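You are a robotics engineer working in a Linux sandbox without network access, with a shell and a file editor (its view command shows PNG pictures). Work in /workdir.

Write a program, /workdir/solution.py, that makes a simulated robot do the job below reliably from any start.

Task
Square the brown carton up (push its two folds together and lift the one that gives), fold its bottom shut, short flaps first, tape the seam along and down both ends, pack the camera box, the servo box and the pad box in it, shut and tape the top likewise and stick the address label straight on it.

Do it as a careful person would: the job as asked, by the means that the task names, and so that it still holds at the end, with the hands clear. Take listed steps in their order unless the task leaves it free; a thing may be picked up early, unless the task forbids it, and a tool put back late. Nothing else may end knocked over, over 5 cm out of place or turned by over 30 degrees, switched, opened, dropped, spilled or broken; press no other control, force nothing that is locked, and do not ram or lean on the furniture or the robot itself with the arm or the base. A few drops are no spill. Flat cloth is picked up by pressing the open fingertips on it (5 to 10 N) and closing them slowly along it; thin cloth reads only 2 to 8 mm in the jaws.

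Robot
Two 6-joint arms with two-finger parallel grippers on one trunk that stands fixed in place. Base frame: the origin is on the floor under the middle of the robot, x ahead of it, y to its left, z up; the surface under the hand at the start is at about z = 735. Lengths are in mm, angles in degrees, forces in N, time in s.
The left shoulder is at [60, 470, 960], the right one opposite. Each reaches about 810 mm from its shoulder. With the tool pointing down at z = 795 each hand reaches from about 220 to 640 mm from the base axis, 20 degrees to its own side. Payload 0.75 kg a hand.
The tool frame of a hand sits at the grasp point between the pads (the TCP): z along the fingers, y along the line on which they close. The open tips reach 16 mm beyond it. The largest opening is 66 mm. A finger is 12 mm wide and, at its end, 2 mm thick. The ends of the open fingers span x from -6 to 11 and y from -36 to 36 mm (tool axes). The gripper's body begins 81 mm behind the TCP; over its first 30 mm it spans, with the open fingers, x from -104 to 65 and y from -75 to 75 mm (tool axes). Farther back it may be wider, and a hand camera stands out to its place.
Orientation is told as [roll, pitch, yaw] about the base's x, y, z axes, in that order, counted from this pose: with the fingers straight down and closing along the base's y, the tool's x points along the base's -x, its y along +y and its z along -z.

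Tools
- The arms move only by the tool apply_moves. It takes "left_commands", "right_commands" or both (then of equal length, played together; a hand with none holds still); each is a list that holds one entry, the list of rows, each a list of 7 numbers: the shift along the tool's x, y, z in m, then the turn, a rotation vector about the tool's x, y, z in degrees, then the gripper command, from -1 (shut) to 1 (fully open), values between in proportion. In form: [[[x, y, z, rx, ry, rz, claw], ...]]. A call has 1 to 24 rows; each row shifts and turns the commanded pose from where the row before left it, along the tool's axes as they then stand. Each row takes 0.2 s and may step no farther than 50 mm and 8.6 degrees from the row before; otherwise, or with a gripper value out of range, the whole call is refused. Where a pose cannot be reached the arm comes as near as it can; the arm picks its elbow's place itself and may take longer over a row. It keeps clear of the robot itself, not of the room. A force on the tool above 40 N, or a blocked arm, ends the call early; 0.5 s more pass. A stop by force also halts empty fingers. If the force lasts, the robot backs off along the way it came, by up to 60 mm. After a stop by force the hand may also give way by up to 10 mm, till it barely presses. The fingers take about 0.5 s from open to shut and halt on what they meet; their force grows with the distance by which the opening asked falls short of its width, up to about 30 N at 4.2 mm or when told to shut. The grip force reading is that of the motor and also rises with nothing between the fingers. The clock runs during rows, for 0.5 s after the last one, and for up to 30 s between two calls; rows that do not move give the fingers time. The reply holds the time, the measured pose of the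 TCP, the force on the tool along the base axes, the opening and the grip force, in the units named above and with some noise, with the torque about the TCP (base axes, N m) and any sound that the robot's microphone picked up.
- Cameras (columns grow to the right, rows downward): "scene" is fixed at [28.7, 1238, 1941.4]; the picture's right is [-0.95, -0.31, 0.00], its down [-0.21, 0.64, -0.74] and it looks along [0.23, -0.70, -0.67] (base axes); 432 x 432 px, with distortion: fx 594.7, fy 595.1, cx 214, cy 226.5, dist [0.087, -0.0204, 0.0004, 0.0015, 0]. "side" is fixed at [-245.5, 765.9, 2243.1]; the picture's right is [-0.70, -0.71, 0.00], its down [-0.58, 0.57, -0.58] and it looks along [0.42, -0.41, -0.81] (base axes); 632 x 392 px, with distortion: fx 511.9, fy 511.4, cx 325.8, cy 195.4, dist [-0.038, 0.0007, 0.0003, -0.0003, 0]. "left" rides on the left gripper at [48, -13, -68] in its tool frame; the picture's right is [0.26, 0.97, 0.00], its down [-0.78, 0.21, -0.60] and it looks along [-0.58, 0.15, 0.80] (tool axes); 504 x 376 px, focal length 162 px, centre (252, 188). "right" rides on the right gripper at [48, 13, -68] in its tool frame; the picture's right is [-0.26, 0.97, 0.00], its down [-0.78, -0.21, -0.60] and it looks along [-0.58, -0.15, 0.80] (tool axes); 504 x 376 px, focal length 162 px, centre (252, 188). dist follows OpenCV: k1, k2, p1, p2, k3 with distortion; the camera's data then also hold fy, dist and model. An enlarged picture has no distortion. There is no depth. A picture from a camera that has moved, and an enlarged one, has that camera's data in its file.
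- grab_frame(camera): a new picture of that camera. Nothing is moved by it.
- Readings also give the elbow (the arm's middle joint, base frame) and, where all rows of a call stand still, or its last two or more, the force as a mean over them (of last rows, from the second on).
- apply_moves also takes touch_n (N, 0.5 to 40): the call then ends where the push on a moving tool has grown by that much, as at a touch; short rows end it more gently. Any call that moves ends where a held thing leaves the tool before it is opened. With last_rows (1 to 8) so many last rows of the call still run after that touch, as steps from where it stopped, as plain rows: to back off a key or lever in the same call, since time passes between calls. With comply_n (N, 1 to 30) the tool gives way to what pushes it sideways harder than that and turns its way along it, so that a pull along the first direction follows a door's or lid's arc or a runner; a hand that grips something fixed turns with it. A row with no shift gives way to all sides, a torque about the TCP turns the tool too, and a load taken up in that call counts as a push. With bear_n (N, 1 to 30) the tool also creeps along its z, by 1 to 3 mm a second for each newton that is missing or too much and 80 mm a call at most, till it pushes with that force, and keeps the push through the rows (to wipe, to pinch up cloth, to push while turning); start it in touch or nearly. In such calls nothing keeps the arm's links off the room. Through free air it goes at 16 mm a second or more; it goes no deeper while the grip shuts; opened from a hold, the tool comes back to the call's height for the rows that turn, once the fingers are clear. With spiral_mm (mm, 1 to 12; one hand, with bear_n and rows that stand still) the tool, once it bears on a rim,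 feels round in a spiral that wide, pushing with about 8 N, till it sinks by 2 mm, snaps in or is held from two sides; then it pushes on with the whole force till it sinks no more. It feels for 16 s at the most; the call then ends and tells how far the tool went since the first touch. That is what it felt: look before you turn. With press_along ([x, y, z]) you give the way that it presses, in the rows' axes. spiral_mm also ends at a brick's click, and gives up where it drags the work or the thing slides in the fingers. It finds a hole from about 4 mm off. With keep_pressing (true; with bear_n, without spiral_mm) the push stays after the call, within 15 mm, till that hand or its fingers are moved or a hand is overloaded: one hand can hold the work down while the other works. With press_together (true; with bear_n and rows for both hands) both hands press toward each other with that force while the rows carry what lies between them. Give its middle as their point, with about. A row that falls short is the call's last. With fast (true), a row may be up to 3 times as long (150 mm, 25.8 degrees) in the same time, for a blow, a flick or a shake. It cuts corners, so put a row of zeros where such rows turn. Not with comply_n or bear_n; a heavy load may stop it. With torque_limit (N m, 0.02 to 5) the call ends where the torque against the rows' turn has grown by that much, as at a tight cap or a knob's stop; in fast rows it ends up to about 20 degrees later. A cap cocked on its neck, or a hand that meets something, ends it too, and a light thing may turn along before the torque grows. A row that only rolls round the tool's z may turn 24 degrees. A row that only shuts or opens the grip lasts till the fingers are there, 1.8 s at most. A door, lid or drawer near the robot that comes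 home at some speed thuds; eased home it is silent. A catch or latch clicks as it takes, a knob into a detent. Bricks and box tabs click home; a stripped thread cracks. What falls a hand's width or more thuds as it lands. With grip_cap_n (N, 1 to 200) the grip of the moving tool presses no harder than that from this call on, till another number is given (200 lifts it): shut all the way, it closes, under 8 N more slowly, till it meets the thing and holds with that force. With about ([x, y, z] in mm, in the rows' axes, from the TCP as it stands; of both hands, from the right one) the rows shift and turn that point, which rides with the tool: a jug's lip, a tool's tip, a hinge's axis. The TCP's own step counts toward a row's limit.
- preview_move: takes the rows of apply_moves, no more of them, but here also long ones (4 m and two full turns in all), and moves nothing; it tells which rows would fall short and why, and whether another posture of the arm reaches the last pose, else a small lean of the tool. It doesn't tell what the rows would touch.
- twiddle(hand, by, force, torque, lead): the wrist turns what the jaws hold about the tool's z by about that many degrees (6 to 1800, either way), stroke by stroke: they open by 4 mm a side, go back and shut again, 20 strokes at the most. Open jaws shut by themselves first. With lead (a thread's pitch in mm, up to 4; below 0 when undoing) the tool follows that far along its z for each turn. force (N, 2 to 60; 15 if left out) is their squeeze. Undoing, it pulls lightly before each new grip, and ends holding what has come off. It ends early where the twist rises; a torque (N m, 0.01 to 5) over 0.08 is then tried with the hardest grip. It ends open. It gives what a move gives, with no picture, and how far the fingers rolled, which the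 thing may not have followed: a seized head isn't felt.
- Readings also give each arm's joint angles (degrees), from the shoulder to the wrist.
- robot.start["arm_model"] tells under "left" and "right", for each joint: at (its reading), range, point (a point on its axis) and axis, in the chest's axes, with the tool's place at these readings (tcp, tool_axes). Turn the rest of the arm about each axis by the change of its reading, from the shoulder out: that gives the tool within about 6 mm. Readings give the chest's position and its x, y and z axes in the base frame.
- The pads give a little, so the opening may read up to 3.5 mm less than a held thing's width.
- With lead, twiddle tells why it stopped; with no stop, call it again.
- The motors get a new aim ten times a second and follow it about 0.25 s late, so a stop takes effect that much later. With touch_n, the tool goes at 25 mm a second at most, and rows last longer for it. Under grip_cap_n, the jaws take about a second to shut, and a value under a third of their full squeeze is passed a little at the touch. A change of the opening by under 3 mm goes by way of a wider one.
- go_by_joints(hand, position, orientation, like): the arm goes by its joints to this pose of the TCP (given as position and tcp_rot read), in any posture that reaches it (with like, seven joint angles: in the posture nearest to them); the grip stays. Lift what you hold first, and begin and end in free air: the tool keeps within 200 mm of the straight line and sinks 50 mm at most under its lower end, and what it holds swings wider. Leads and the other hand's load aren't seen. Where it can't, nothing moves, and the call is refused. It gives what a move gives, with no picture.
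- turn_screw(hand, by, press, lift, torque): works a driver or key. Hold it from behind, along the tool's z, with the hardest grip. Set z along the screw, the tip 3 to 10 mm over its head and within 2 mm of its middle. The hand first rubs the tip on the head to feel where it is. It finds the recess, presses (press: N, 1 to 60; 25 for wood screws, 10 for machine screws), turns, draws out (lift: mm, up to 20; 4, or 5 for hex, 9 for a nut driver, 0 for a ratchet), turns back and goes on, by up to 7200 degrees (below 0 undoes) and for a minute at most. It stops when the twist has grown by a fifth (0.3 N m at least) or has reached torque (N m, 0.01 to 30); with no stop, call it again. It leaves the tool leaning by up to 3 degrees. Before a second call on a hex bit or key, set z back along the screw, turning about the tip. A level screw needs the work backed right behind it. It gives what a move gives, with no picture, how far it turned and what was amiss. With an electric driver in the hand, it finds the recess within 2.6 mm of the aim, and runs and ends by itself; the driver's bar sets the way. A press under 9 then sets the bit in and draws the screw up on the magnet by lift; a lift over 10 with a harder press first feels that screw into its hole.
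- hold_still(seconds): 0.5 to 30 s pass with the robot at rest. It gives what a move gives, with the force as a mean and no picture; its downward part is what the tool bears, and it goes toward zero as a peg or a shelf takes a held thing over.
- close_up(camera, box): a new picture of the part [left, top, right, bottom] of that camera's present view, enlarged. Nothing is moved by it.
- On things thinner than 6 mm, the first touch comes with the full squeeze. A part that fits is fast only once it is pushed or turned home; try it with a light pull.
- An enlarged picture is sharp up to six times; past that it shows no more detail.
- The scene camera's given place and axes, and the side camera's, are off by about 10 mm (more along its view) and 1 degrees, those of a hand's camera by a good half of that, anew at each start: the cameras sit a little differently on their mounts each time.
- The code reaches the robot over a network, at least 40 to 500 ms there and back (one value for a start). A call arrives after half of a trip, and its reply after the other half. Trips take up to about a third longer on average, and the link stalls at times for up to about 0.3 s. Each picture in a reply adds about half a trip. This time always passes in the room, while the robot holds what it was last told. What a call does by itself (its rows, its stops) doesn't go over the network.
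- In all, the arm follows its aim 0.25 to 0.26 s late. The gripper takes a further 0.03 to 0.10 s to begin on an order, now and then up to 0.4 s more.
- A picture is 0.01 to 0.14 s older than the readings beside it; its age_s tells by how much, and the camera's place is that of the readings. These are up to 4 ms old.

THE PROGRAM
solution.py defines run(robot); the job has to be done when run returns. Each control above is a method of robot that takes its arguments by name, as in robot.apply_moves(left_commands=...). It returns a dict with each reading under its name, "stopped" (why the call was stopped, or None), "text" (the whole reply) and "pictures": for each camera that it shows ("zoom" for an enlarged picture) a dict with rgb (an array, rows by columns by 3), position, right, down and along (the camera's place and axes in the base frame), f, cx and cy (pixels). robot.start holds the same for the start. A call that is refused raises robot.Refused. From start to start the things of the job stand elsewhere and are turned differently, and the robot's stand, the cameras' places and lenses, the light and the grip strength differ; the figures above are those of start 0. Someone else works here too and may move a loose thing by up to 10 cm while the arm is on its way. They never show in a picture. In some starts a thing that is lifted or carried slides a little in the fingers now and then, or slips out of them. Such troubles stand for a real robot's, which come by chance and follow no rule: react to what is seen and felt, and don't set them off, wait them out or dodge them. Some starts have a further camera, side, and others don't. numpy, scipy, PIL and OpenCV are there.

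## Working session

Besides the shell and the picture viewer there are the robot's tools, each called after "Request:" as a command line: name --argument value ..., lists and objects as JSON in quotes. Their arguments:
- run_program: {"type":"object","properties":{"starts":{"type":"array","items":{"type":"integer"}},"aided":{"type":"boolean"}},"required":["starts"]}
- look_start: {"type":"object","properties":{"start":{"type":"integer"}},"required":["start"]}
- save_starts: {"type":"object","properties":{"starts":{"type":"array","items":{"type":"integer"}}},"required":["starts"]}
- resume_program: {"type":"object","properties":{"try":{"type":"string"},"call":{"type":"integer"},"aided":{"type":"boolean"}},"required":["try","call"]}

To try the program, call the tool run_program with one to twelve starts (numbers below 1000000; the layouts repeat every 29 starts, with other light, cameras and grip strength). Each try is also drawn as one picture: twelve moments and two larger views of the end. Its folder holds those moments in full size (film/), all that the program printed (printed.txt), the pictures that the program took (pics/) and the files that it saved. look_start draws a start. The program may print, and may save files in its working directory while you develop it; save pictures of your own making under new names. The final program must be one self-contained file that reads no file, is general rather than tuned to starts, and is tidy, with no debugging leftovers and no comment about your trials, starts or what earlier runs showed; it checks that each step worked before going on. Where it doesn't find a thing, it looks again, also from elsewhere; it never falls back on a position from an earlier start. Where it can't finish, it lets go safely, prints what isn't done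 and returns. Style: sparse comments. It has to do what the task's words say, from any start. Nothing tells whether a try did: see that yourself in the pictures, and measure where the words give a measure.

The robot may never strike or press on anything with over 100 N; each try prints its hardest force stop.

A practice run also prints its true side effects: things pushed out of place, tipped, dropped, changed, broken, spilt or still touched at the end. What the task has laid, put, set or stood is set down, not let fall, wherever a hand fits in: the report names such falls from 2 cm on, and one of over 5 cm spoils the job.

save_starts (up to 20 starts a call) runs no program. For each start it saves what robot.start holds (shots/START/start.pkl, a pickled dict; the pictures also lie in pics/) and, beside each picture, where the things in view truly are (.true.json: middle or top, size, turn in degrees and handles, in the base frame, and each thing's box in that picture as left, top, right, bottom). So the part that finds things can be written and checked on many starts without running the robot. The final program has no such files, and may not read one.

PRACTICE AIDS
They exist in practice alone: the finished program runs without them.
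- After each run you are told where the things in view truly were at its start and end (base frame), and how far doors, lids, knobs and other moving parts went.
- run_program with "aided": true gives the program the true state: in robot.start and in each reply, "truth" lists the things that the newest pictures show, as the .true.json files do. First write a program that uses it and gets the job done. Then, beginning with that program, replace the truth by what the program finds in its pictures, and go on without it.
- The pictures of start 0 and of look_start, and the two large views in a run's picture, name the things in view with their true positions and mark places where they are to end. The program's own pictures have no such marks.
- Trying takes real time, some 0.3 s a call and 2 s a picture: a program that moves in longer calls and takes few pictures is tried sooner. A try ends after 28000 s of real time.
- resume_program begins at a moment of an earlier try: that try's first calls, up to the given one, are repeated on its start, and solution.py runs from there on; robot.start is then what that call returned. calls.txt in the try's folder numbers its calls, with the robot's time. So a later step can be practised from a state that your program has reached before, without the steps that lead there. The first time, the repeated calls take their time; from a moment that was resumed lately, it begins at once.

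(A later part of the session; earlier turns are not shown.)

```bash
cd /workdir && wc -l dev/src/* && cat dev/b.sh && ls runs | tail -20
```

```text
  237 dev/src/a_geometry.py
  359 dev/src/b_vision.py
  210 dev/src/c_motion.py
  293 dev/src/d_poses.py
  108 dev/src/e_plan.py
  766 dev/src/f_job.py
   10 dev/src/g_run.py
 1983 total
#!/bin/bash
# b.sh LAST RETRY [run-folder-prefix step]   (dev build)   |   b.sh final
cd /workdir
if [ "$1" = final ]; then cat dev/src/[a-g]_*.py > solution.py; python3 -m py_compile solution.py && echo built final; exit; fi
R=None
if [ -n "$3" ]; then F=$(ls /workdir/runs/$3*/ck_$(printf %02d $4).pkl | head -1); R="'$F'"; python3 -c "import pickle;print('resume at call',pickle.load(open('$F','rb'))['_n'])"; fi
cat dev/src/[a-f]_*.py dev/hook.py > solution.py
echo "LAST, RETRY, RESUME = $1, $2, $R" >> solution.py
python3 -m py_compile solution.py && echo built $R
if [ -f dev/extra.py ]; then cat dev/extra.py >> solution.py; fi
087_start10
087_start16
087_start4
087_start5
087_start6
087_start8
087_start9
088_start10
089_start1
089_start10
089_start12
089_start16
089_start2
089_start4
089_start5
089_start6
089_start8
089_start9
090_start5
091_start12
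```

```bash
cd /workdir && sed -n 1,520p dev/src/g_run.py
```

```text
def run(robot):
    job = Job(robot)
    steps = job.steps()
    for i, (_, *step) in enumerate(steps):
        try:
            job.attempt(*step)
        except Trouble as trouble:
            print(f'Stopped, as {trouble}. Not done: ' + '; '.join(name for name, *_ in steps[i:]) + '.')
            return
    print('The carton is packed, taped and labelled.')
```

```bash
cd /workdir && sed -n 1,400p dev/src/f_job.py
```

```text
# ---------------------------------------------------------------- the job

MIDDLE = vec(480, 0, TABLE)
OPEN, TUCKED, SPRUNG, SHUT = (0, 0, 0, 0), (0, 86, 0, 86), (50, 88, 50, 88), (90, 90, 90, 90)
SPREAD = -48, 0, -48, 0
SLIPS = (0, 0), (0, -12), (0, 12), (5, -25), (10, -38), (18, -50)


class Workplace(Body):
    """Finds things and gets about between them."""

    def __init__(self, robot):
        super().__init__(robot)
        self.bench, self.places, self.held = Bench(), {}, {}
        self.carton, self.shear, self.flaps = None, 2, OPEN
        self.carton_views = []

    def approach(self, *path):
        """Brings a hand to the first pose of a path, in the posture that suits all of it."""
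        hand, jaw = path[0].hand, 66 if path[0].jaw is None else path[0].jaw
        if hand in self.held:
            raise Trouble(f'the {hand} hand is not free')
        if jaw < self.arms[hand].jaw:
            self.jaws(hand, jaw)
        self.travel(hand, easiest_posture(path)[1], self.bench.gap)
        if jaw > self.arms[hand].jaw:
            self.jaws(hand, jaw)

    def approach_both(self, *legs):
        for path in zip(*legs):
            self.approach(*path)

    def rest(self, *hands):
        for hand in hands or SIDE:
            self.approach(resting(hand))

    def note(self, name, place):
        self.places[name] = place
        self.bench.bulk[name] = put(KINDS[name].bulk, place)
        return place

    def spot(self, name, views, guess=None):
        """A thing's place, near the guess or else anywhere; None if the views do not show it."""
        kind = KINDS[name]

        def shape(x):
            return put(kind.parts, Frame(*x, kind.z))

        if guess is None:
            allowed = self.bench.gap(GRID + (kind.z + 5) * EZ, name, 'unknown') > 5
            guess = search(views, shape, kind.look, kind.yaws, vec(*MIDDLE[:2], kind.z), allowed)
            allowed &= norm(GRID[..., :2] - guess[:2], axis=-1) < 60
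            guess = search(views, shape, kind.look, kind.yaws, vec(*guess[:2], kind.z), allowed)
        x, support = fit(views, shape, kind.look, guess[:3], (15, 15, 10))
        within = np.vstack([.6 * solid.points @ axes.T + middle for solid, axes, middle in shape(x)])
        if any(share > .5 and kind.look.colour(view.colours(within)).mean() > .15 for view, share in zip(views, support)):
            return Frame(*x, kind.z)

    def find(self, name, views=None):
        """Looks where the thing was last seen, then all over the table, then from other places."""
        hand, known = KINDS[name].hand, self.places.get(name)
        place = known and self.spot(name, self.look(known.at(), 320 if name == 'carton' else 190, [hand]), known)
        place = place or self.spot(name, views or self.look(MIDDLE, 750, [hand]))
        for x, y in (340, 340), (300, 500), (440, 200), (300, 150), (480, 440):
            if not place:
                self.approach(lookout(hand, x, y))
                place = self.spot(name, self.look(MIDDLE, 750, [hand]))
        if not place:
            raise Trouble(f'the {name} is nowhere to be seen')
        return self.note(name, place)

    def come_near(self, name, path_to):
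        """Hovers at a thing till it is seen to be still there; path_to gives the hand's poses for a place."""
        for _ in range(4):
            place = self.places[name]
            path = path_to(place)
            self.approach(*path)
            if self.find(name).near(place, 10, 8) and norm(self.arms[path[0].hand].goal.p - path[0].p) < 5:
                return self.places[name]
        raise Trouble(f'the {name} does not stay put')

    def fit_carton(self, shape, guesses, spread, height):
        """The best fit from the guesses at the carton's state, of which the first is the likeliest."""
        place, near = self.carton[:3], self.carton._replace(z=height).at()
        for strayed in False, True:
            if strayed:
                self.approach_both([lookout(hand, 300, 440) for hand in SIDE])
            views = self.look(near, 300)
            if strayed:
                yaws, around = self.carton.yaw + np.arange(-60, 61, 10), norm(GRID - near * (1, 1, 0), axis=-1) < 160
                place = search(views[2:] or views, lambda x: shape(vec(*x, *guesses[0])), CARTON_LOOK, yaws, near, around)
            fits = [fit(views, shape, CARTON_LOOK, (*place, *guess), spread, (28, 16, 8, 4, 2.5)) for guess in guesses]
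            x, support = max(fits, key=lambda f: f[1].sum() + .05 * (f is fits[0]))
            if np.sort(support)[-2:].mean() > .35:
                self.bench.bulk['carton'], self.carton_views = shape(x), views
                return x
        raise Trouble('the carton is not as it should be')

    def locate_lying(self, *shears):
        x = self.fit_carton(lying_carton, [[shear] for shear in shears], (20, 20, 8, 15), TABLE + 70)
        self.carton, self.shear = Frame(*x[:3]), x[3]
        return self.carton

    def locate(self, *states):
        """The standing carton's rim; states are the flap angles that it may have."""
        rim = self.carton.z
        x = self.fit_carton(lambda x: standing_carton(x, rim), [(90, *flaps) for flaps in states or [self.flaps]],
                            (15, 15, 6, 1.5, 8, 8, 8, 8), rim - 40)
        self.carton, self.flaps = Frame(*x[:3], rim), x[4:]
        return self.carton

    def review(self):
        """Sees how the carton lies or stands after a mishap."""
        if self.carton.z > TABLE:
            self.locate(self.flaps, OPEN, TUCKED, SPRUNG, SPREAD)
            return
        self.locate_lying(self.shear, 2, 45, 90, 135)
        if sin(self.shear) < .4:
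            self.find('carton')

    def come_to_carton(self, *paths):
        """Brings each hand to the beginning of its path, and sees that the carton is still where it was."""
        was = self.carton
        parts = placed(self.bench.bulk['carton'], was.R.T, -was.R.T @ was.at())
        for path in paths:
            self.approach(*path)
        x, support = fit(self.look(was._replace(z=TABLE + 90).at(), 300), lambda x: put(parts, Frame(*x, was.z)),
                         CARTON_LOOK, was[:3], (15, 15, 6), (28, 16, 8, 4))
        if support.max() < .3 or not was.near(Frame(*x), 10, 4):
            self.rest()
            self.review()
            if not self.carton.near(was, 6, 3):
                raise Trouble('the carton has been moved')
            for path in paths:
                self.approach(*path)

    def in_hand(self, hand, parts, look):
        """The grip on the held thing, which may have slid and tilted in the fingers."""
        (name, grip), view, tool = self.held[hand], self.view(hand), self.pose(hand)
        fits = [fit([view], lambda x: placed(placed(parts, *grip.slid(*x)), tool.R, tool.p), look,
                    (along, 0, pitch, 0), (6, 3, 6, 3), (12, 8, 4, 2, 1)) for along, pitch in SLIPS]
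        x, support = max(fits, key=lambda f: f[1][0] - .003 * abs(f[0][2]))
        if support[0] > .35 and np.abs(x[:3]).max() > 1.2:
            self.held[hand] = name, grip.slid(*x[:3])
        return self.held[hand][1]


class Job(Workplace):
    def __init__(self, robot):
        super().__init__(robot)
        self.station = self.gun_home = self.gun_rest = None
        self.overfold = 134

    def attempt(self, step, *arguments):
        for tries_left in (2, 1, 0):
            try:
                return step(*arguments)
            except Trouble:
                self.let_go()
                if not tries_left:
                    raise
            if self.carton:
                with suppress(Trouble):
                    self.review()

    def let_go(self):
        """Backs both hands off, sets down what they hold and parks them."""
        for hand, action in product(SIDE, (self.back_off, self.set_down, self.set_down, self.rest)):
            with suppress(Trouble):
                action(hand)

    def back_off(self, hand):
        if hand not in self.held:
            now = self.arms[hand].goal
            self.go(within_reach(now.moved(45 * EZ - 25 * now.R[:, 2])), speed=80)

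    def set_down(self, hand):
        name, _ = self.held.get(hand, (None, None))
        if name == 'label':
            self.lay_label()
        elif name == 'tape gun' and self.opening(hand) > 12:
            self.put_gun()
        elif name in BOXES and self.opening(hand) > 12:
            self.put_box_back()
        self.forget_load(hand)

    def forget_load(self, hand):
        self.held.pop(hand, None)
        self.arms[hand].weight, self.arms[hand].contact = 0, TIP

    # Getting ready

    def calibrate(self):
        """Fits the errors of arms and cameras to many views of the flat carton."""
        kind = KINDS['carton']

        def shape(x):
            return put(kind.parts, Frame(*x))

        for hand in SIDE:
            self.approach(lookout(hand))
        guess = search(self.look(MIDDLE, 750), shape, kind.look, kind.yaws, MIDDLE, GRID[..., 0] < 700)
        target = Frame(*guess).at(SHORT / 2)
        before, views = self.look(target, 300), []
        for hand in SIDE:
            for q in calibration_postures(hand, target, self.bench.gap):
                self.travel(hand, q, self.bench.gap)
                views.append(self.view(hand))
            self.approach(lookout(hand))
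        views = before + views + self.look(target, 300)
        self.rig.values[:] = 0
        x, support = fit(views, shape, kind.look, guess, (30, 30, 8), (55, 40, 25, 12, 6, 3, 2), self.rig)
        if np.median(support) < .4 or np.abs(support[:len(before)] - support[-len(before):]).max() > .3:
            self.rig.values[:] = 0
            raise Trouble('the views of the carton disagree')
        self.note('carton', Frame(*x))
        return views

    def survey(self):
        self.bench, self.places = Bench(), {}
        views = self.calibrate()
        overview = self.look(MIDDLE, 750)
        for name in 'tape gun', 'label', *BOXES:
            self.find(name, overview)
        self.bench.map(views + overview)
        self.gun_home = self.places['tape gun']
        self.station, self.gun_rest = plan_station(self.bench, self.gun_home)

    def nudge_gun(self):
        if self.places['tape gun'].near(self.gun_rest, 10, 6):
            return
        self.grip_gun()
        self.go(self.arms[RIGHT].goal.moved(20 * EZ), gripping(self.gun_rest, 20).opened(0), speed=50)
        self.put_gun()
        self.approach(lookout(RIGHT))

    def slide_box(self, name, keep_out=()):
        """Draws a box out of the way and into reach, with the fingertips on its top."""
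        top = BOXES[name][2] / 2

        def press(place, up, force=0):
            return pressing(LEFT, place.at(up=top + up) - 7 * way, force, 26)

        for _ in range(5):
            place = self.places[name]
            goal = plan_box(self.bench, name, place, self.station, keep_out)
            if goal.near(place, 1, 1):
                return
            way = unit(goal.at() - place.at())
            self.approach(press(place, 60), press(place, 0), press(goal, 0))
            if self.find(name).near(place, 8, 10):
                self.go(press(place, 8))
                self.go(press(place, 1), press(place, -1, 4), speed=30)
                self.go(press(goal, -1, 4), speed=60)
                self.go(press(goal, 3), press(goal, 70), speed=80)
                self.note(name, goal)
                self.jaws(LEFT, 66)
                self.find(name)

    def make_room(self):
        """Moves the boxes and the flat carton to where the work needs them."""
        for _ in range(4):
            flat = self.places['carton']
            goal = plan_flat(self.bench, flat)
            hands = [part for pose in squaring_poses(goal) for part in placed(GRIPPER + FINGERS, pose.R, pose.p)]
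            for name in sorted(BOXES, key=lambda name: -self.places[name].y):
                self.slide_box(name, flat_sweep(flat, goal) + hands)
            if flat.near(goal, 10, 4):
                break
            self.approach_both(dragging(flat, 70), dragging(flat, 0), dragging(goal, 0))
            if self.find('carton').near(flat, 10, 4):
                self.go(dragging(flat, 12))
                self.go(dragging(flat, 2), dragging(flat, -1, 6), speed=30)
                self.go(*[dragging(flat.toward(goal, t), -1, 6) for t in (.25, .5, .75, 1)], speed=60)
                self.go(dragging(goal, 3), dragging(goal, 80), speed=80)
                self.note('carton', goal)
            self.rest()
            self.find('carton')
        self.carton = self.places['carton']

    # Making the carton up

    def pry(self, hand):
        """Pushes the folds together and, if the one on this hand's side gives, lifts it."""
        self.make_room()
        flat, stop = self.carton if hand == RIGHT else self.carton.shifted(SHORT, 0, 180), OTHER[hand]
        apart = [stopping(flat, stop, 0, -18), lifting(flat, hand, 2.5).moved(30 * flat.e)]
        above = [pose.moved(55 * EZ) for pose in apart]
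        squeeze = [[stopping(flat, stop, 0, 7), lifting(flat, hand, angle)] for angle in (2.5, 2.5, 7, 11, 15, 20, 25)]
        rise = [[stopping(flat, stop, angle), lifting(flat, hand, angle)] for angle in range(30, 96, 5)]
        self.approach_both(above, apart, rise[-1])
        if not self.find('carton').near(self.carton, 5, 2):
            return
        self.go([pose.moved(10 * EZ) for pose in apart], speed=60)
        self.trim(*SIDE)
        self.go(apart, *squeeze, speed=28)
        x, support = fit(self.look(flat.at(75, 0, 30), 300), lying_carton, CARTON_LOOK, (*flat[:3], 22), (4, 4, 2, 15))
        if x[3] < 12 or support.max() < .4:
            self.go(*squeeze[:1:-1], apart, above, speed=60)
            self.rest()
            self.find('carton')
            return
        self.go(*rise, speed=80)
        self.carton = flat._replace(yaw=self.carton.yaw)
        self.wait(4)
        self.go(*rise[:3:-1], [stopping(flat, stop, 50, -20), lifting(flat, hand, 35)], speed=80)
        self.go([above[0], lifting(flat, hand, 35).moved(50 * flat.e)])
        self.rest()
        self.locate_lying(90 + 45 * SIDE[hand], 90 + 65 * SIDE[hand], 90 + 88 * SIDE[hand])

    def bend_past_square(self):
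        """Bends the open tube so far that it springs back to square."""
        hand = RIGHT if self.shear < 90 else LEFT
        flat, stop, start = self.carton.shifted(0, 0, 180 * (hand == LEFT)), OTHER[hand], 90 - abs(self.shear - 90)
        slant = easiest((0, -.2, .2, .7), lambda slant: [[straddling(flat, hand, slant, a)] for a in (start - 8, 70, 92)])
        apart = [bracing(flat, stop, start, off=18), straddling(flat, hand, slant, start, off=45)]
        rise = [[bracing(flat, stop, angle, min(8, 4 * i)), straddling(flat, hand, slant, angle, min(12, 1.7 * i))]
                for i, angle in enumerate(np.linspace(start, 92, 10))]
        over = [shearing(flat, stop, angle, 0, force) for angle, force in np.linspace((92, 12), (self.overfold, 5), 9)]
        away = rise[-1][0].moved(25 * EZ - 60 * flat.e)
        self.come_to_carton([apart[0].moved(50 * EZ), apart[0], rise[-1][0], away, over[0], over[-1]],
                            [apart[1].moved(20 * EZ), apart[1], rise[-1][1]])
        self.go(apart, speed=80)
        self.go(*rise, speed=60)
        self.go(away, away.moved(150 * EZ), shearing(flat, stop, 92, 30), shearing(flat, stop, 92, 10))
        self.go(shearing(flat, stop, 92, 1), over[0], speed=30)
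        self.go(straddling(flat, hand, slant, 92))
        self.jaws(hand, 66)
        self.go(straddling(flat, hand, slant, 92, off=70).opened(66), speed=80)
        self.go(*over, speed=60)
        self.wait(8)
        self.go(*[shearing(flat, stop, angle, up) for angle, up in np.linspace((self.overfold, 0), (100, 12), 7)], speed=50)
        self.go(shearing(flat, stop, 100, 70))
        self.rest()
        self.locate_lying(90, 70, 110, self.shear)
        self.overfold = np.clip(self.overfold + (self.shear - 90) * SIDE[hand], 120, 150)

    def square(self):
        for hand in RIGHT, RIGHT, RIGHT, LEFT, RIGHT, LEFT, RIGHT, LEFT:
            if abs(self.shear - 90) < 5:
                return
            if sin(self.shear) < .4:
                self.pry(hand)
            else:
                self.bend_past_square()
        raise Trouble('the carton does not stay square')

    def check_squeeze(self):
        """Hands that have lost the carton between them come closer than they are meant to."""
        spans = [norm(left.p - right.p) for left, right in (map(self.pose, SIDE), (arm.goal for arm in self.arms.values()))]
        if spans[0] < spans[1] - 5:
            raise Trouble('the carton is not firm between the hands')

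    def tip_over(self):
        middle = self.carton.shifted(SHORT / 2 * cos(self.shear))._replace(z=TABLE + CARD + SHORT / 2)
        goal = Frame(max(self.station.x, self.bench.edge + 90), self.station.y + 30, -90, RIM_BOTTOM_UP)
        high, down = goal._replace(z=TABLE + 172), goal._replace(z=goal.z - 51)

        def clamp(frame, roll, up=0):
            return clamping(frame._replace(z=frame.z + up), roll, -3, 10)

        carry = [clamp(middle, 36, 65)] + [clamp(high, roll) for roll in (26, 6, -14, -34, -54)]
        self.come_to_carton(*zip(clamping(middle._replace(z=middle.z + 50), 36, 50), clamping(middle, 36, 25), *carry))
        self.go(clamping(middle, 36, 25), clamping(middle, 36, 8))
        self.trim(*SIDE)
        self.go(clamping(middle, 36, 0), clamp(middle, 36), clamp(middle, 36, 15), speed=30)
        self.check_squeeze()
        self.go(*carry, speed=100)
        self.carton, self.flaps = goal, OPEN
        self.go(clamp(down, -54), speed=50)
        self.go(clamping(down, -54, 0), clamping(down, -54, 15), speed=40)
        self.go(clamping(down._replace(z=down.z + 80), -30, 100))
        self.rest()

    def stand_up(self):
        """Tips the tube over so that its bottom flaps point up."""
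        if self.carton.z == TABLE:
            self.locate_lying(90, 65, 115)
            self.square()
            self.tip_over()
        self.locate()

    def fold_short_flaps(self):
        """Bends each in while the other hand backs the carton, then both well past level, so that they stay down."""
        rim, before = self.carton, self.flaps

        def both(*at):
            return [tucking(rim, hand, *at) for hand in SIDE]

        deep = [both(*at) for at in ((33, 0), (24, -22), (18, -34), (12, -42))]
        self.come_to_carton(*zip(both(-42, 95, 22), both(-25, -8, 22), both(10, 50, 22), *deep))
        for hand in RIGHT, LEFT:
            backing = [tucking(rim, OTHER[hand], *at, 22) for at in ((-30, 60), (-25, -8), (-6, -8))]
            self.go([tucking(rim, hand, -30, 55, 22), backing[0]], *backing[1:], speed=80)
            self.go(*[tucking(rim, hand, *at) for at in ((10, 50, 22), (32, 25), (33, 0))], speed=50)
            self.go([tucking(rim, hand, 15, 70, 22), backing[1]], [tucking(rim, hand, -30, 70, 22), backing[0]], speed=100)
        self.go(both(0, 70), both(33, 50), deep[0], speed=80)
        self.go(*deep[1:], speed=40)
        self.wait(8)
        self.go(both(30, -5), both(20, 95), speed=100)
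```

```bash
cd /workdir && sed -n 400,770p dev/src/f_job.py
```

```text
        self.go(both(30, -5), both(20, 95), speed=100)
        self.rest()
        self.locate((before[0], 86, before[2], 86), (before[0], 15, before[2], 86), (before[0], 86, before[2], 15), before)
        if min(self.flaps[1::2]) < 55:
            raise Trouble('a short flap still stands')

    def go_to_station(self):
        """Slides and turns the carton by an upright long flap."""
        goal = self.station._replace(z=self.carton.z)
        for _ in range(3):
            rim = self.carton
            if rim.near(goal, 10, 4):
                return
            way = [pinching(rim.toward(goal, t), 2, 0) for t in np.linspace(0, 1, 8)]
            self.come_to_carton([pinching(rim, 70, 44), *way])
            self.go(pinching(rim, 0, 44), speed=80)
            self.jaws(LEFT, 0)
            self.go(*way, speed=80)
            self.jaws(LEFT, 40)
            self.go(pinching(goal, 70, 40))
            self.carton = goal
            self.rest(LEFT)
            self.locate()
        if not self.carton.near(goal, 25, 8):
            raise Trouble('the carton cannot be moved into place')

    def fold_long_flaps(self):
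        rim, before = self.carton, self.flaps
        start = min(*before[::2], 0) - 25
        above = [pose.moved(60 * EZ) for pose in folding(rim, start, 92)]
        self.come_to_carton(*zip(above, folding(rim, start, 65), folding(rim, 94)))
        self.go(folding(rim, start, 90), folding(rim, start + 5, 65), speed=80)
        self.go(*[folding(rim, angle) for angle in np.linspace(start + 15, 94, 12)], speed=60)
        self.wait(5)
        self.go(folding(rim, 60), folding(rim, 0, 80), speed=100)
        self.rest()
        self.locate(SPRUNG, (0, 86, 0, 86), before)
        if min(self.flaps[::2]) < 30:
            raise Trouble('a long flap does not stay folded')

    def flip(self):
        rim = self.carton
        middle = rim._replace(z=rim.z - 56.5)
        high, down = self.station._replace(yaw=rim.yaw, z=TABLE + 185), self.station._replace(yaw=rim.yaw, z=TABLE + 56)

        def pinch(frame, roll, tilt, up=0):
            return flipping(frame._replace(z=frame.z + up), roll, tilt, -1, 10)

        above = flipping(middle._replace(z=middle.z + 60), 0, 30, 45)
        carry = [pinch(middle, 0, 36, 20), *[pinch(high, roll, 12 * cos(roll)) for roll in range(0, 181, 15)]]
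        carry += [pinch(down, 180, -30, 24)]
        self.come_to_carton(*zip(above, pinch(middle, 0, 38), *carry))
        self.go(flipping(middle, 0, 38, 18), flipping(middle, 0, 38, 6))
        self.go(flipping(middle, 0, 38, 0), pinch(middle, 0, 38), speed=30)
        self.go(*carry, speed=100)
        self.carton, self.flaps = down._replace(z=RIM_UPRIGHT), OPEN
        self.go(pinch(down, 180, -32), speed=30)
        self.go(flipping(down._replace(z=down.z + 2), 180, -32, 3), flipping(down._replace(z=down.z + 9), 180, -32, 25), speed=40)
        self.go(flipping(down._replace(z=down.z + 110), 180, -15, 60))
        self.rest()

    def is_bottom_up(self):
        """The outline is the same either way up, but only the bottom has tape across it."""
        top = self.locate()._replace(z=RIM_BOTTOM_UP)
        taped = np.median(self.tape_contrasts(top)[:3]) > .04
        if taped != (self.carton.z == RIM_BOTTOM_UP):
            self.carton = top if taped else top._replace(z=RIM_UPRIGHT)
            self.locate(SHUT if taped else OPEN)
        return taped

    def turn_over(self):
        if self.is_bottom_up():
            self.flip()
            if self.is_bottom_up():
                raise Trouble('the carton has not turned over')

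    # Taping

    def grip_gun(self):
        gun = self.come_near('tape gun', lambda gun: [gripping(gun, 90), gripping(gun), gripping(gun, 180)])
        self.go(gripping(gun, 30), speed=100)
        self.trim(RIGHT)
        self.go(gripping(gun), speed=60)
        if not 17 < self.jaws(RIGHT, 0) < 26:
            self.jaws(RIGHT, 40)
            raise Trouble('the handle is not between the fingers')
        self.held[RIGHT] = 'tape gun', GUN_GRIPPED
        self.arms[RIGHT].weight = GUN_WEIGHT

    def gun_grip(self):
        grip = self.in_hand(RIGHT, GUN_RED, HELD_GUN_LOOK)
        self.arms[RIGHT].contact = grip.p + grip.R @ GUN_ROLLER
        return grip

    def lower_gun(self):
        """Sets the gun down; if it sags, the table turns it back in the fingers."""
        rest, grip = self.gun_rest, self.held[RIGHT][1]
        down = laying_down(rest, grip, 0)
        self.go(laying_down(rest, grip, 1, 30), laying_down(rest, grip, 1, 10))
        self.go(*[laying_down(rest, grip, share) for share in (1, .75, .5, .25)], down.moved(-3 * EZ), speed=40)
        self.forget_load(RIGHT)
        self.go(down.moved(-EZ), speed=25)
        self.jaws(RIGHT, 40)
        self.note('tape gun', rest)
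        self.go(down.moved(130 * EZ))

    def right_gun(self):
        """Points the hand more and more upward, till the gun's own weight has turned it back in the fingers."""
        ready = self.arms[RIGHT].q
        for tilt in range(24, 81, 8):
            if sag(self.gun_grip()) < 8:
                break
            self.swing(RIGHT, np.r_[WRIST_OVER[:3], 0, -10 - tilt, 0])
            self.wait(1.5)
        self.swing(RIGHT, ready)

    def take_gun(self):
        """Stands the gun up beyond the carton; if it stays askew in the fingers, it is laid down and gripped anew."""
        stations = (170, 70, 0), FAR_END, (125, 12, 0), (0, 12, 12), (-125, 12, 58), NEAR_END
        _, ready = easiest_posture([rolling(self.carton, GUN_GRIPPED, *at) for at in stations])
        for _ in range(3):
            self.grip_gun()
            self.go(self.arms[RIGHT].goal.moved(180 * EZ))
            self.swing(RIGHT, WRIST_OVER, ready)
            if sag(self.gun_grip()) > 8:
                self.right_gun()
            if abs(sag(self.gun_grip())) < 13:
                return
            self.put_gun()
        raise Trouble('the gun does not stay firm in the fingers')

    def put_gun(self):
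        rim, hand = self.carton, self.arms[RIGHT].goal
        if hand.R[2, 2] > -.8:
            along = (hand.p + hand.R @ (GUN_GRIPPED.p + GUN_GRIPPED.R @ GUN_ROLLER) - rim.at()) @ rim.e
            self.go(*[rolling(rim, GUN_GRIPPED, at, 70, 0) for at in (np.clip(1.3 * along, -180, 170), 170)], speed=120)
            self.swing(RIGHT, WRIST_OVER, postures(gripping(self.gun_rest, 180))[0])
        self.gun_grip()
        self.lower_gun()

    def roll(self, *stations, push=ZERO, twist=0, deeper=ZERO, speed=25):
        """Moves the roller through (along, up, lean) stations."""
        poses = [rolling(self.carton, self.held[RIGHT][1], *at, push, twist) for at in stations]
        self.go(*[pose._replace(p=pose.p + deeper) for pose in poses], speed=speed)

    def lay(self, *stations, push, twist=0, speed=25):
        """Rolls over a stretch, bearing down more each time, till the tape is heard to run."""
        for extra in 0, 3.5, 7:
            if extra:
                self.roll(stations[0], deeper=-3 * unit(push))
            self.heard.clear()
            self.roll(*stations, push=push, twist=twist, deeper=extra * unit(push), speed=speed)
            if 'snap' in self.heard:
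                raise Trouble('the tape has parted')
            if 'rip' in self.heard:
                return
        raise Trouble('the tape does not take')

    def tape_far_end(self):
        _, low, lean = FAR_END
        self.roll((160, 40, -5), FAR_END, speed=150)
        self.gun_grip()
        self.roll((135, low, lean), speed=50)
        self.roll((125, low, lean))
        self.lay(*[(125, up, lean) for up in np.linspace(low, -7, 7)], push=-5.5 * self.carton.e, twist=-5)
        self.roll((127, -7, lean))
        self.roll((127, 18, -20), (105, 18, 0), speed=40)

    def tape_seam(self):
        rim, push = self.carton, -8 * EZ
        self.gun_grip()
        self.roll((105, 12, 0))
        self.lay((105, 10, 0), (85, 10, 4), (65, 10, 8), push=push)
        self.go(holding(rim, 0), holding(rim, 40).moved(-15 * rim.e), speed=60)
        self.go(steadying(rim, 60).moved(70 * rim.w - 40 * rim.e))
        for stretch in ((65, 8), (20, 11)), ((20, 11), (-30, 14)), ((-30, 14), (-70, 19)):
            self.lay(*[(along, 10, lean) for along, lean in stretch], push=push, speed=40)
        self.go(steadying(rim, 30), steadying(rim, 0), steadying(rim, -2, 15), speed=80)
        self.lay((-70, 10, 19), (-105, 10, 25), push=push, speed=40)

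    def tape_near_end(self):
        """Rolls the tape down the near wall and draws it over the blade."""
        _, low, lean = NEAR_END
        self.roll((-108, 14, 30), (-130, 14, 50), (-130, -16, lean), speed=40)
        self.gun_grip()
        self.roll((-125, -16, lean))
        self.lay(*[(-125, up, lean) for up in np.linspace(-16, low, 7)], push=5 * self.carton.e, twist=7)
        self.roll((-132, low, lean), speed=40)
        for along, lean in zip(range(-145, -251, -15), (48, 38, 30, 24, 20, 17, 15, 15)):
            self.roll((along, low, lean), speed=60)
            if 'snap' in self.heard:
                return
        raise Trouble('the tape is not cut')

    def tape_contrasts(self, rim):
        """How far the tape's hue stands out from the card, thrice along the seam and at both ends."""
        patches = [(rim.at(along, 0, CARD), EZ) for along in (-75, 0, 75)]
        patches += [(rim.at(end * (END + CARD / 2), 0, -25), end * rim.e) for end in (-1, 1)]
        return [max(strip_contrast(view, *patch, rim.w) for view in self.carton_views) for patch in patches]

    def is_taped(self):
        self.approach(inspecting(self.carton))
        rim = self.locate(SHUT, SPRUNG)
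        return min(self.flaps[::2]) > 78 and min(self.tape_contrasts(rim)) > .02

    def tape(self, last):
        rim = self.locate(self.flaps, SPRUNG, SHUT)
        if min(self.flaps[::2]) > 70 and self.is_taped():
            return
        self.take_gun()
        self.approach(holding(rim, 90), holding(rim, 0))
        self.go(holding(rim, 10), speed=60)
        self.go(holding(rim, -1, 19), speed=30)
        self.tape_far_end()
        self.tape_seam()
        self.tape_near_end()
        self.go(steadying(rim, 0), steadying(rim, 60).moved(60 * rim.w))
        self.rest(LEFT)
        if last:
            self.bench.bulk['carton'] = standing_carton(vec(*rim[:3], 90, *SHUT), rim.z)
            self.gun_rest = plan_return(self.bench, self.gun_home)
        self.put_gun()
        if not self.is_taped():
            raise Trouble('the tape does not run along the seam and down both ends')

    # Packing

    def spread_long_flaps(self):
        rim = self.carton
        self.come_to_carton(*zip(spreading(rim, 8, 130), spreading(rim, 10), spreading(rim, -90)))
        self.go(spreading(rim, 9, 90), spreading(rim, 10), speed=100)
        self.go(*[spreading(rim, angle) for angle in range(-10, -91, -10)], speed=60)
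        self.wait(5)
        self.go(spreading(rim, -55), spreading(rim, -28, 60), spreading(rim, 0, 110), speed=100)
        self.rest()
        self.locate(SPREAD, OPEN)
        if max(self.flaps[::2]) > -25:
            raise Trouble('a long flap does not stay open')

    def plan_pick(self, name, place):
        """The grip and the hand's poses, from above the box to its seat."""
        _, width, height = BOXES[name]
        plans = []
        for grip, yaw in product(box_grips(name, height), (0, 180)):
            R, jaw = turn(yaw * EZ) @ place.R, min(66, width + 18)
            above, down, lifted = (within_reach(grip.pose(LEFT, R, place.at(up=up), jaw), limit=596) for up in (65, 0, 190))
            path = [above, down, lifted, *packing(self.carton, name, grip, height)]
            room = self.bench.gap(hand_points(down), name).min()
            present = norm(turn_between(self.arms[LEFT].goal.R, above.R)) < 15
            plans.append((min(easiest_posture(path)[0], 20) - lack(room, 8) + 15 * present, grip, path))
        return max(plans, key=lambda plan: plan[0])[1:]

    def put_box_back(self):
        name, grip = self.held[LEFT]
        place, now = self.places[name], self.arms[LEFT].goal
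        over, down = (within_reach(grip.pose(LEFT, place.R, place.at(up=up)), limit=596) for up in (190, 0))
        self.go(within_reach(now.moved((over.p - now.p) * EZ)), over, down.moved(20 * EZ))
        self.go(down, speed=30)
        self.forget_load(LEFT)
        self.jaws(LEFT, 66)
        self.go(down.moved(80 * EZ))

    def pack(self, name):
        _, width, height = BOXES[name]
        kind, rim = KINDS[name], self.locate()
        self.find(name)
        self.slide_box(name)
        place = self.come_near(name, lambda place: self.plan_pick(name, place)[1])
        grip, path = self.plan_pick(name, place)
        self.go(path[1].moved(25 * EZ), speed=100)
        self.trim(LEFT)
        self.go(path[1], speed=50)
        if abs(self.jaws(LEFT, 0) - width + 1.5) > 5:
            self.jaws(LEFT, path[1].jaw)
            raise Trouble(f'the {name} is not between the fingers')
        self.held[LEFT] = name, grip
        self.note(name, place._replace(yaw=heading((path[1].R @ grip.R)[:, 0])))
        self.go(path[2].opened(0), *packing(rim, name, grip, height)[:2])
        self.go(packing(rim, name, grip, height)[2], speed=80)
        grip = self.in_hand(LEFT, kind.parts, kind.look._replace(outside=neither(kind.look.inside, black)))
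        way = packing(rim, name, grip, height)
        self.go(way[3], speed=60)
        self.trim(LEFT)
        self.go(way[4], speed=40)
        self.jaws(LEFT, width + 5)
        del self.held[LEFT], self.bench.bulk[name]
        self.go(*way[3:0:-1], speed=100)
        self.jaws(LEFT, 66)
        along, across, _ = SEATS[name]
        seat = rim.shifted(along, across, 90)
        _, support = fit([self.view(LEFT)], lambda x: put(kind.parts, Frame(*x, FLOOR + height / 2)), kind.look, seat[:3], (8, 8, 6))
        self.rest(LEFT)
        if support.max() < .2:
            raise Trouble(f'the {name} is not in the carton')

    # The label

    def take_label(self):
        """Peels the label off its feeder by its free edge."""
        def way(label, roll):
            return peeling(label, roll) + [label_pinch(label_seat(self.carton), roll, *at) for at in LAYING]

        label = self.find('label')
        roll = easiest((0, 180), lambda roll: [[pose] for pose in way(label, roll)])
        label = self.come_near('label', lambda label: way(label, roll))
        _, before, pinch, *away = peeling(label, roll)
        self.go(before)
        self.trim(RIGHT)
        self.go(pinch, speed=40)
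        self.jaws(RIGHT, 0)
        self.go(*away[:2], speed=40)
        self.held[RIGHT] = 'label', roll
        self.go(away[2], label_pinch(label_seat(self.carton), roll, *LAYING[0]))
        if self.spot('label', self.look(label.at(), 150, [RIGHT]), label):
            self.forget_load(RIGHT)
            raise Trouble('the label has stayed on its feeder')

    def lay_label(self):
        """Lays the label down, the far edge first, and draws the fingers away from it."""
        way = [label_pinch(label_seat(self.carton), self.held[RIGHT][1], *at) for at in LAYING]
        self.forget_load(RIGHT)
        self.go(way[1])
        self.go(*way[2:-1], speed=30)
        self.go(way[-1], speed=80)
        self.rest(RIGHT)

    def label_on(self, rim):
        """The label's place along and across the carton's top and its skew; None if it is not there."""
        top, views = rim._replace(z=rim.z + CARD), self.look(rim.at(), 170)
        fits = [fit(views, lambda x: put(LABEL, top.shifted(*x)), LABEL_LOOK, (along, LABEL_SEAT[1], 0), (15, 10, 8),
                    (24, 12, 6, 3)) for along in LABEL_SEAT[0] + vec(0, -30, 30)]
        x, support = max(fits, key=lambda f: f[1].sum())
        return x if support.max() > .45 else None

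    def stick_label(self):
        rim = self.locate(SHUT)
        if self.label_on(rim) is None:
            self.take_label()
            self.lay_label()
        place = self.label_on(rim)
        if place is not None:
            spots = [place[:2] + (along, across) for along in (42, 21, 0, -21, -42) for across in (0, 27, -27)]
            self.approach(dabbing(rim, *spots[0], 70), *[dabbing(rim, *spot, 0) for spot in spots[2::6]])
            self.dab(rim, *spots)
            self.go(self.arms[LEFT].goal.moved(15 * EZ), dabbing(rim, 30, 60, 80))
            self.rest(LEFT)
            place = self.label_on(rim)
        if place is None or abs(place[2]) > 6:
            raise Trouble('the label does not lie straight on the top')

    def dab(self, rim, *spots):
        """Presses each spot, and stays on the last."""
        legs = [pose for spot in spots for pose in (dabbing(rim, *spot, 12), dabbing(rim, *spot, 2), dabbing(rim, *spot, -1, 8),
                                                   dabbing(rim, *spot, -1, 8), dabbing(rim, *spot, 2), dabbing(rim, *spot, 12))]
        self.go(self.arms[LEFT].goal.moved(12 * EZ), *legs[:-2], speed=50)

    def steps(self):
        return [('survey the bench', self.survey), ('make room for the carton', self.nudge_gun), ('lay the carton ready', self.make_room),
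                ('square the carton', self.square), ('stand it bottom up', self.stand_up),
                ('fold the short bottom flaps', self.fold_short_flaps), ('move it beside the gun', self.go_to_station),
                ('fold the long bottom flaps', self.fold_long_flaps), ('tape the bottom', self.tape, False),
                ('turn it upright', self.turn_over), ('line it up', self.go_to_station), ('open the top', self.spread_long_flaps),
                *[(f'pack the {name}', self.pack, name) for name in BOXES],
                ('fold the short top flaps', self.fold_short_flaps), ('fold the long top flaps', self.fold_long_flaps),
                ('tape the top', self.tape, True), ('stick the label on', self.stick_label)]
```

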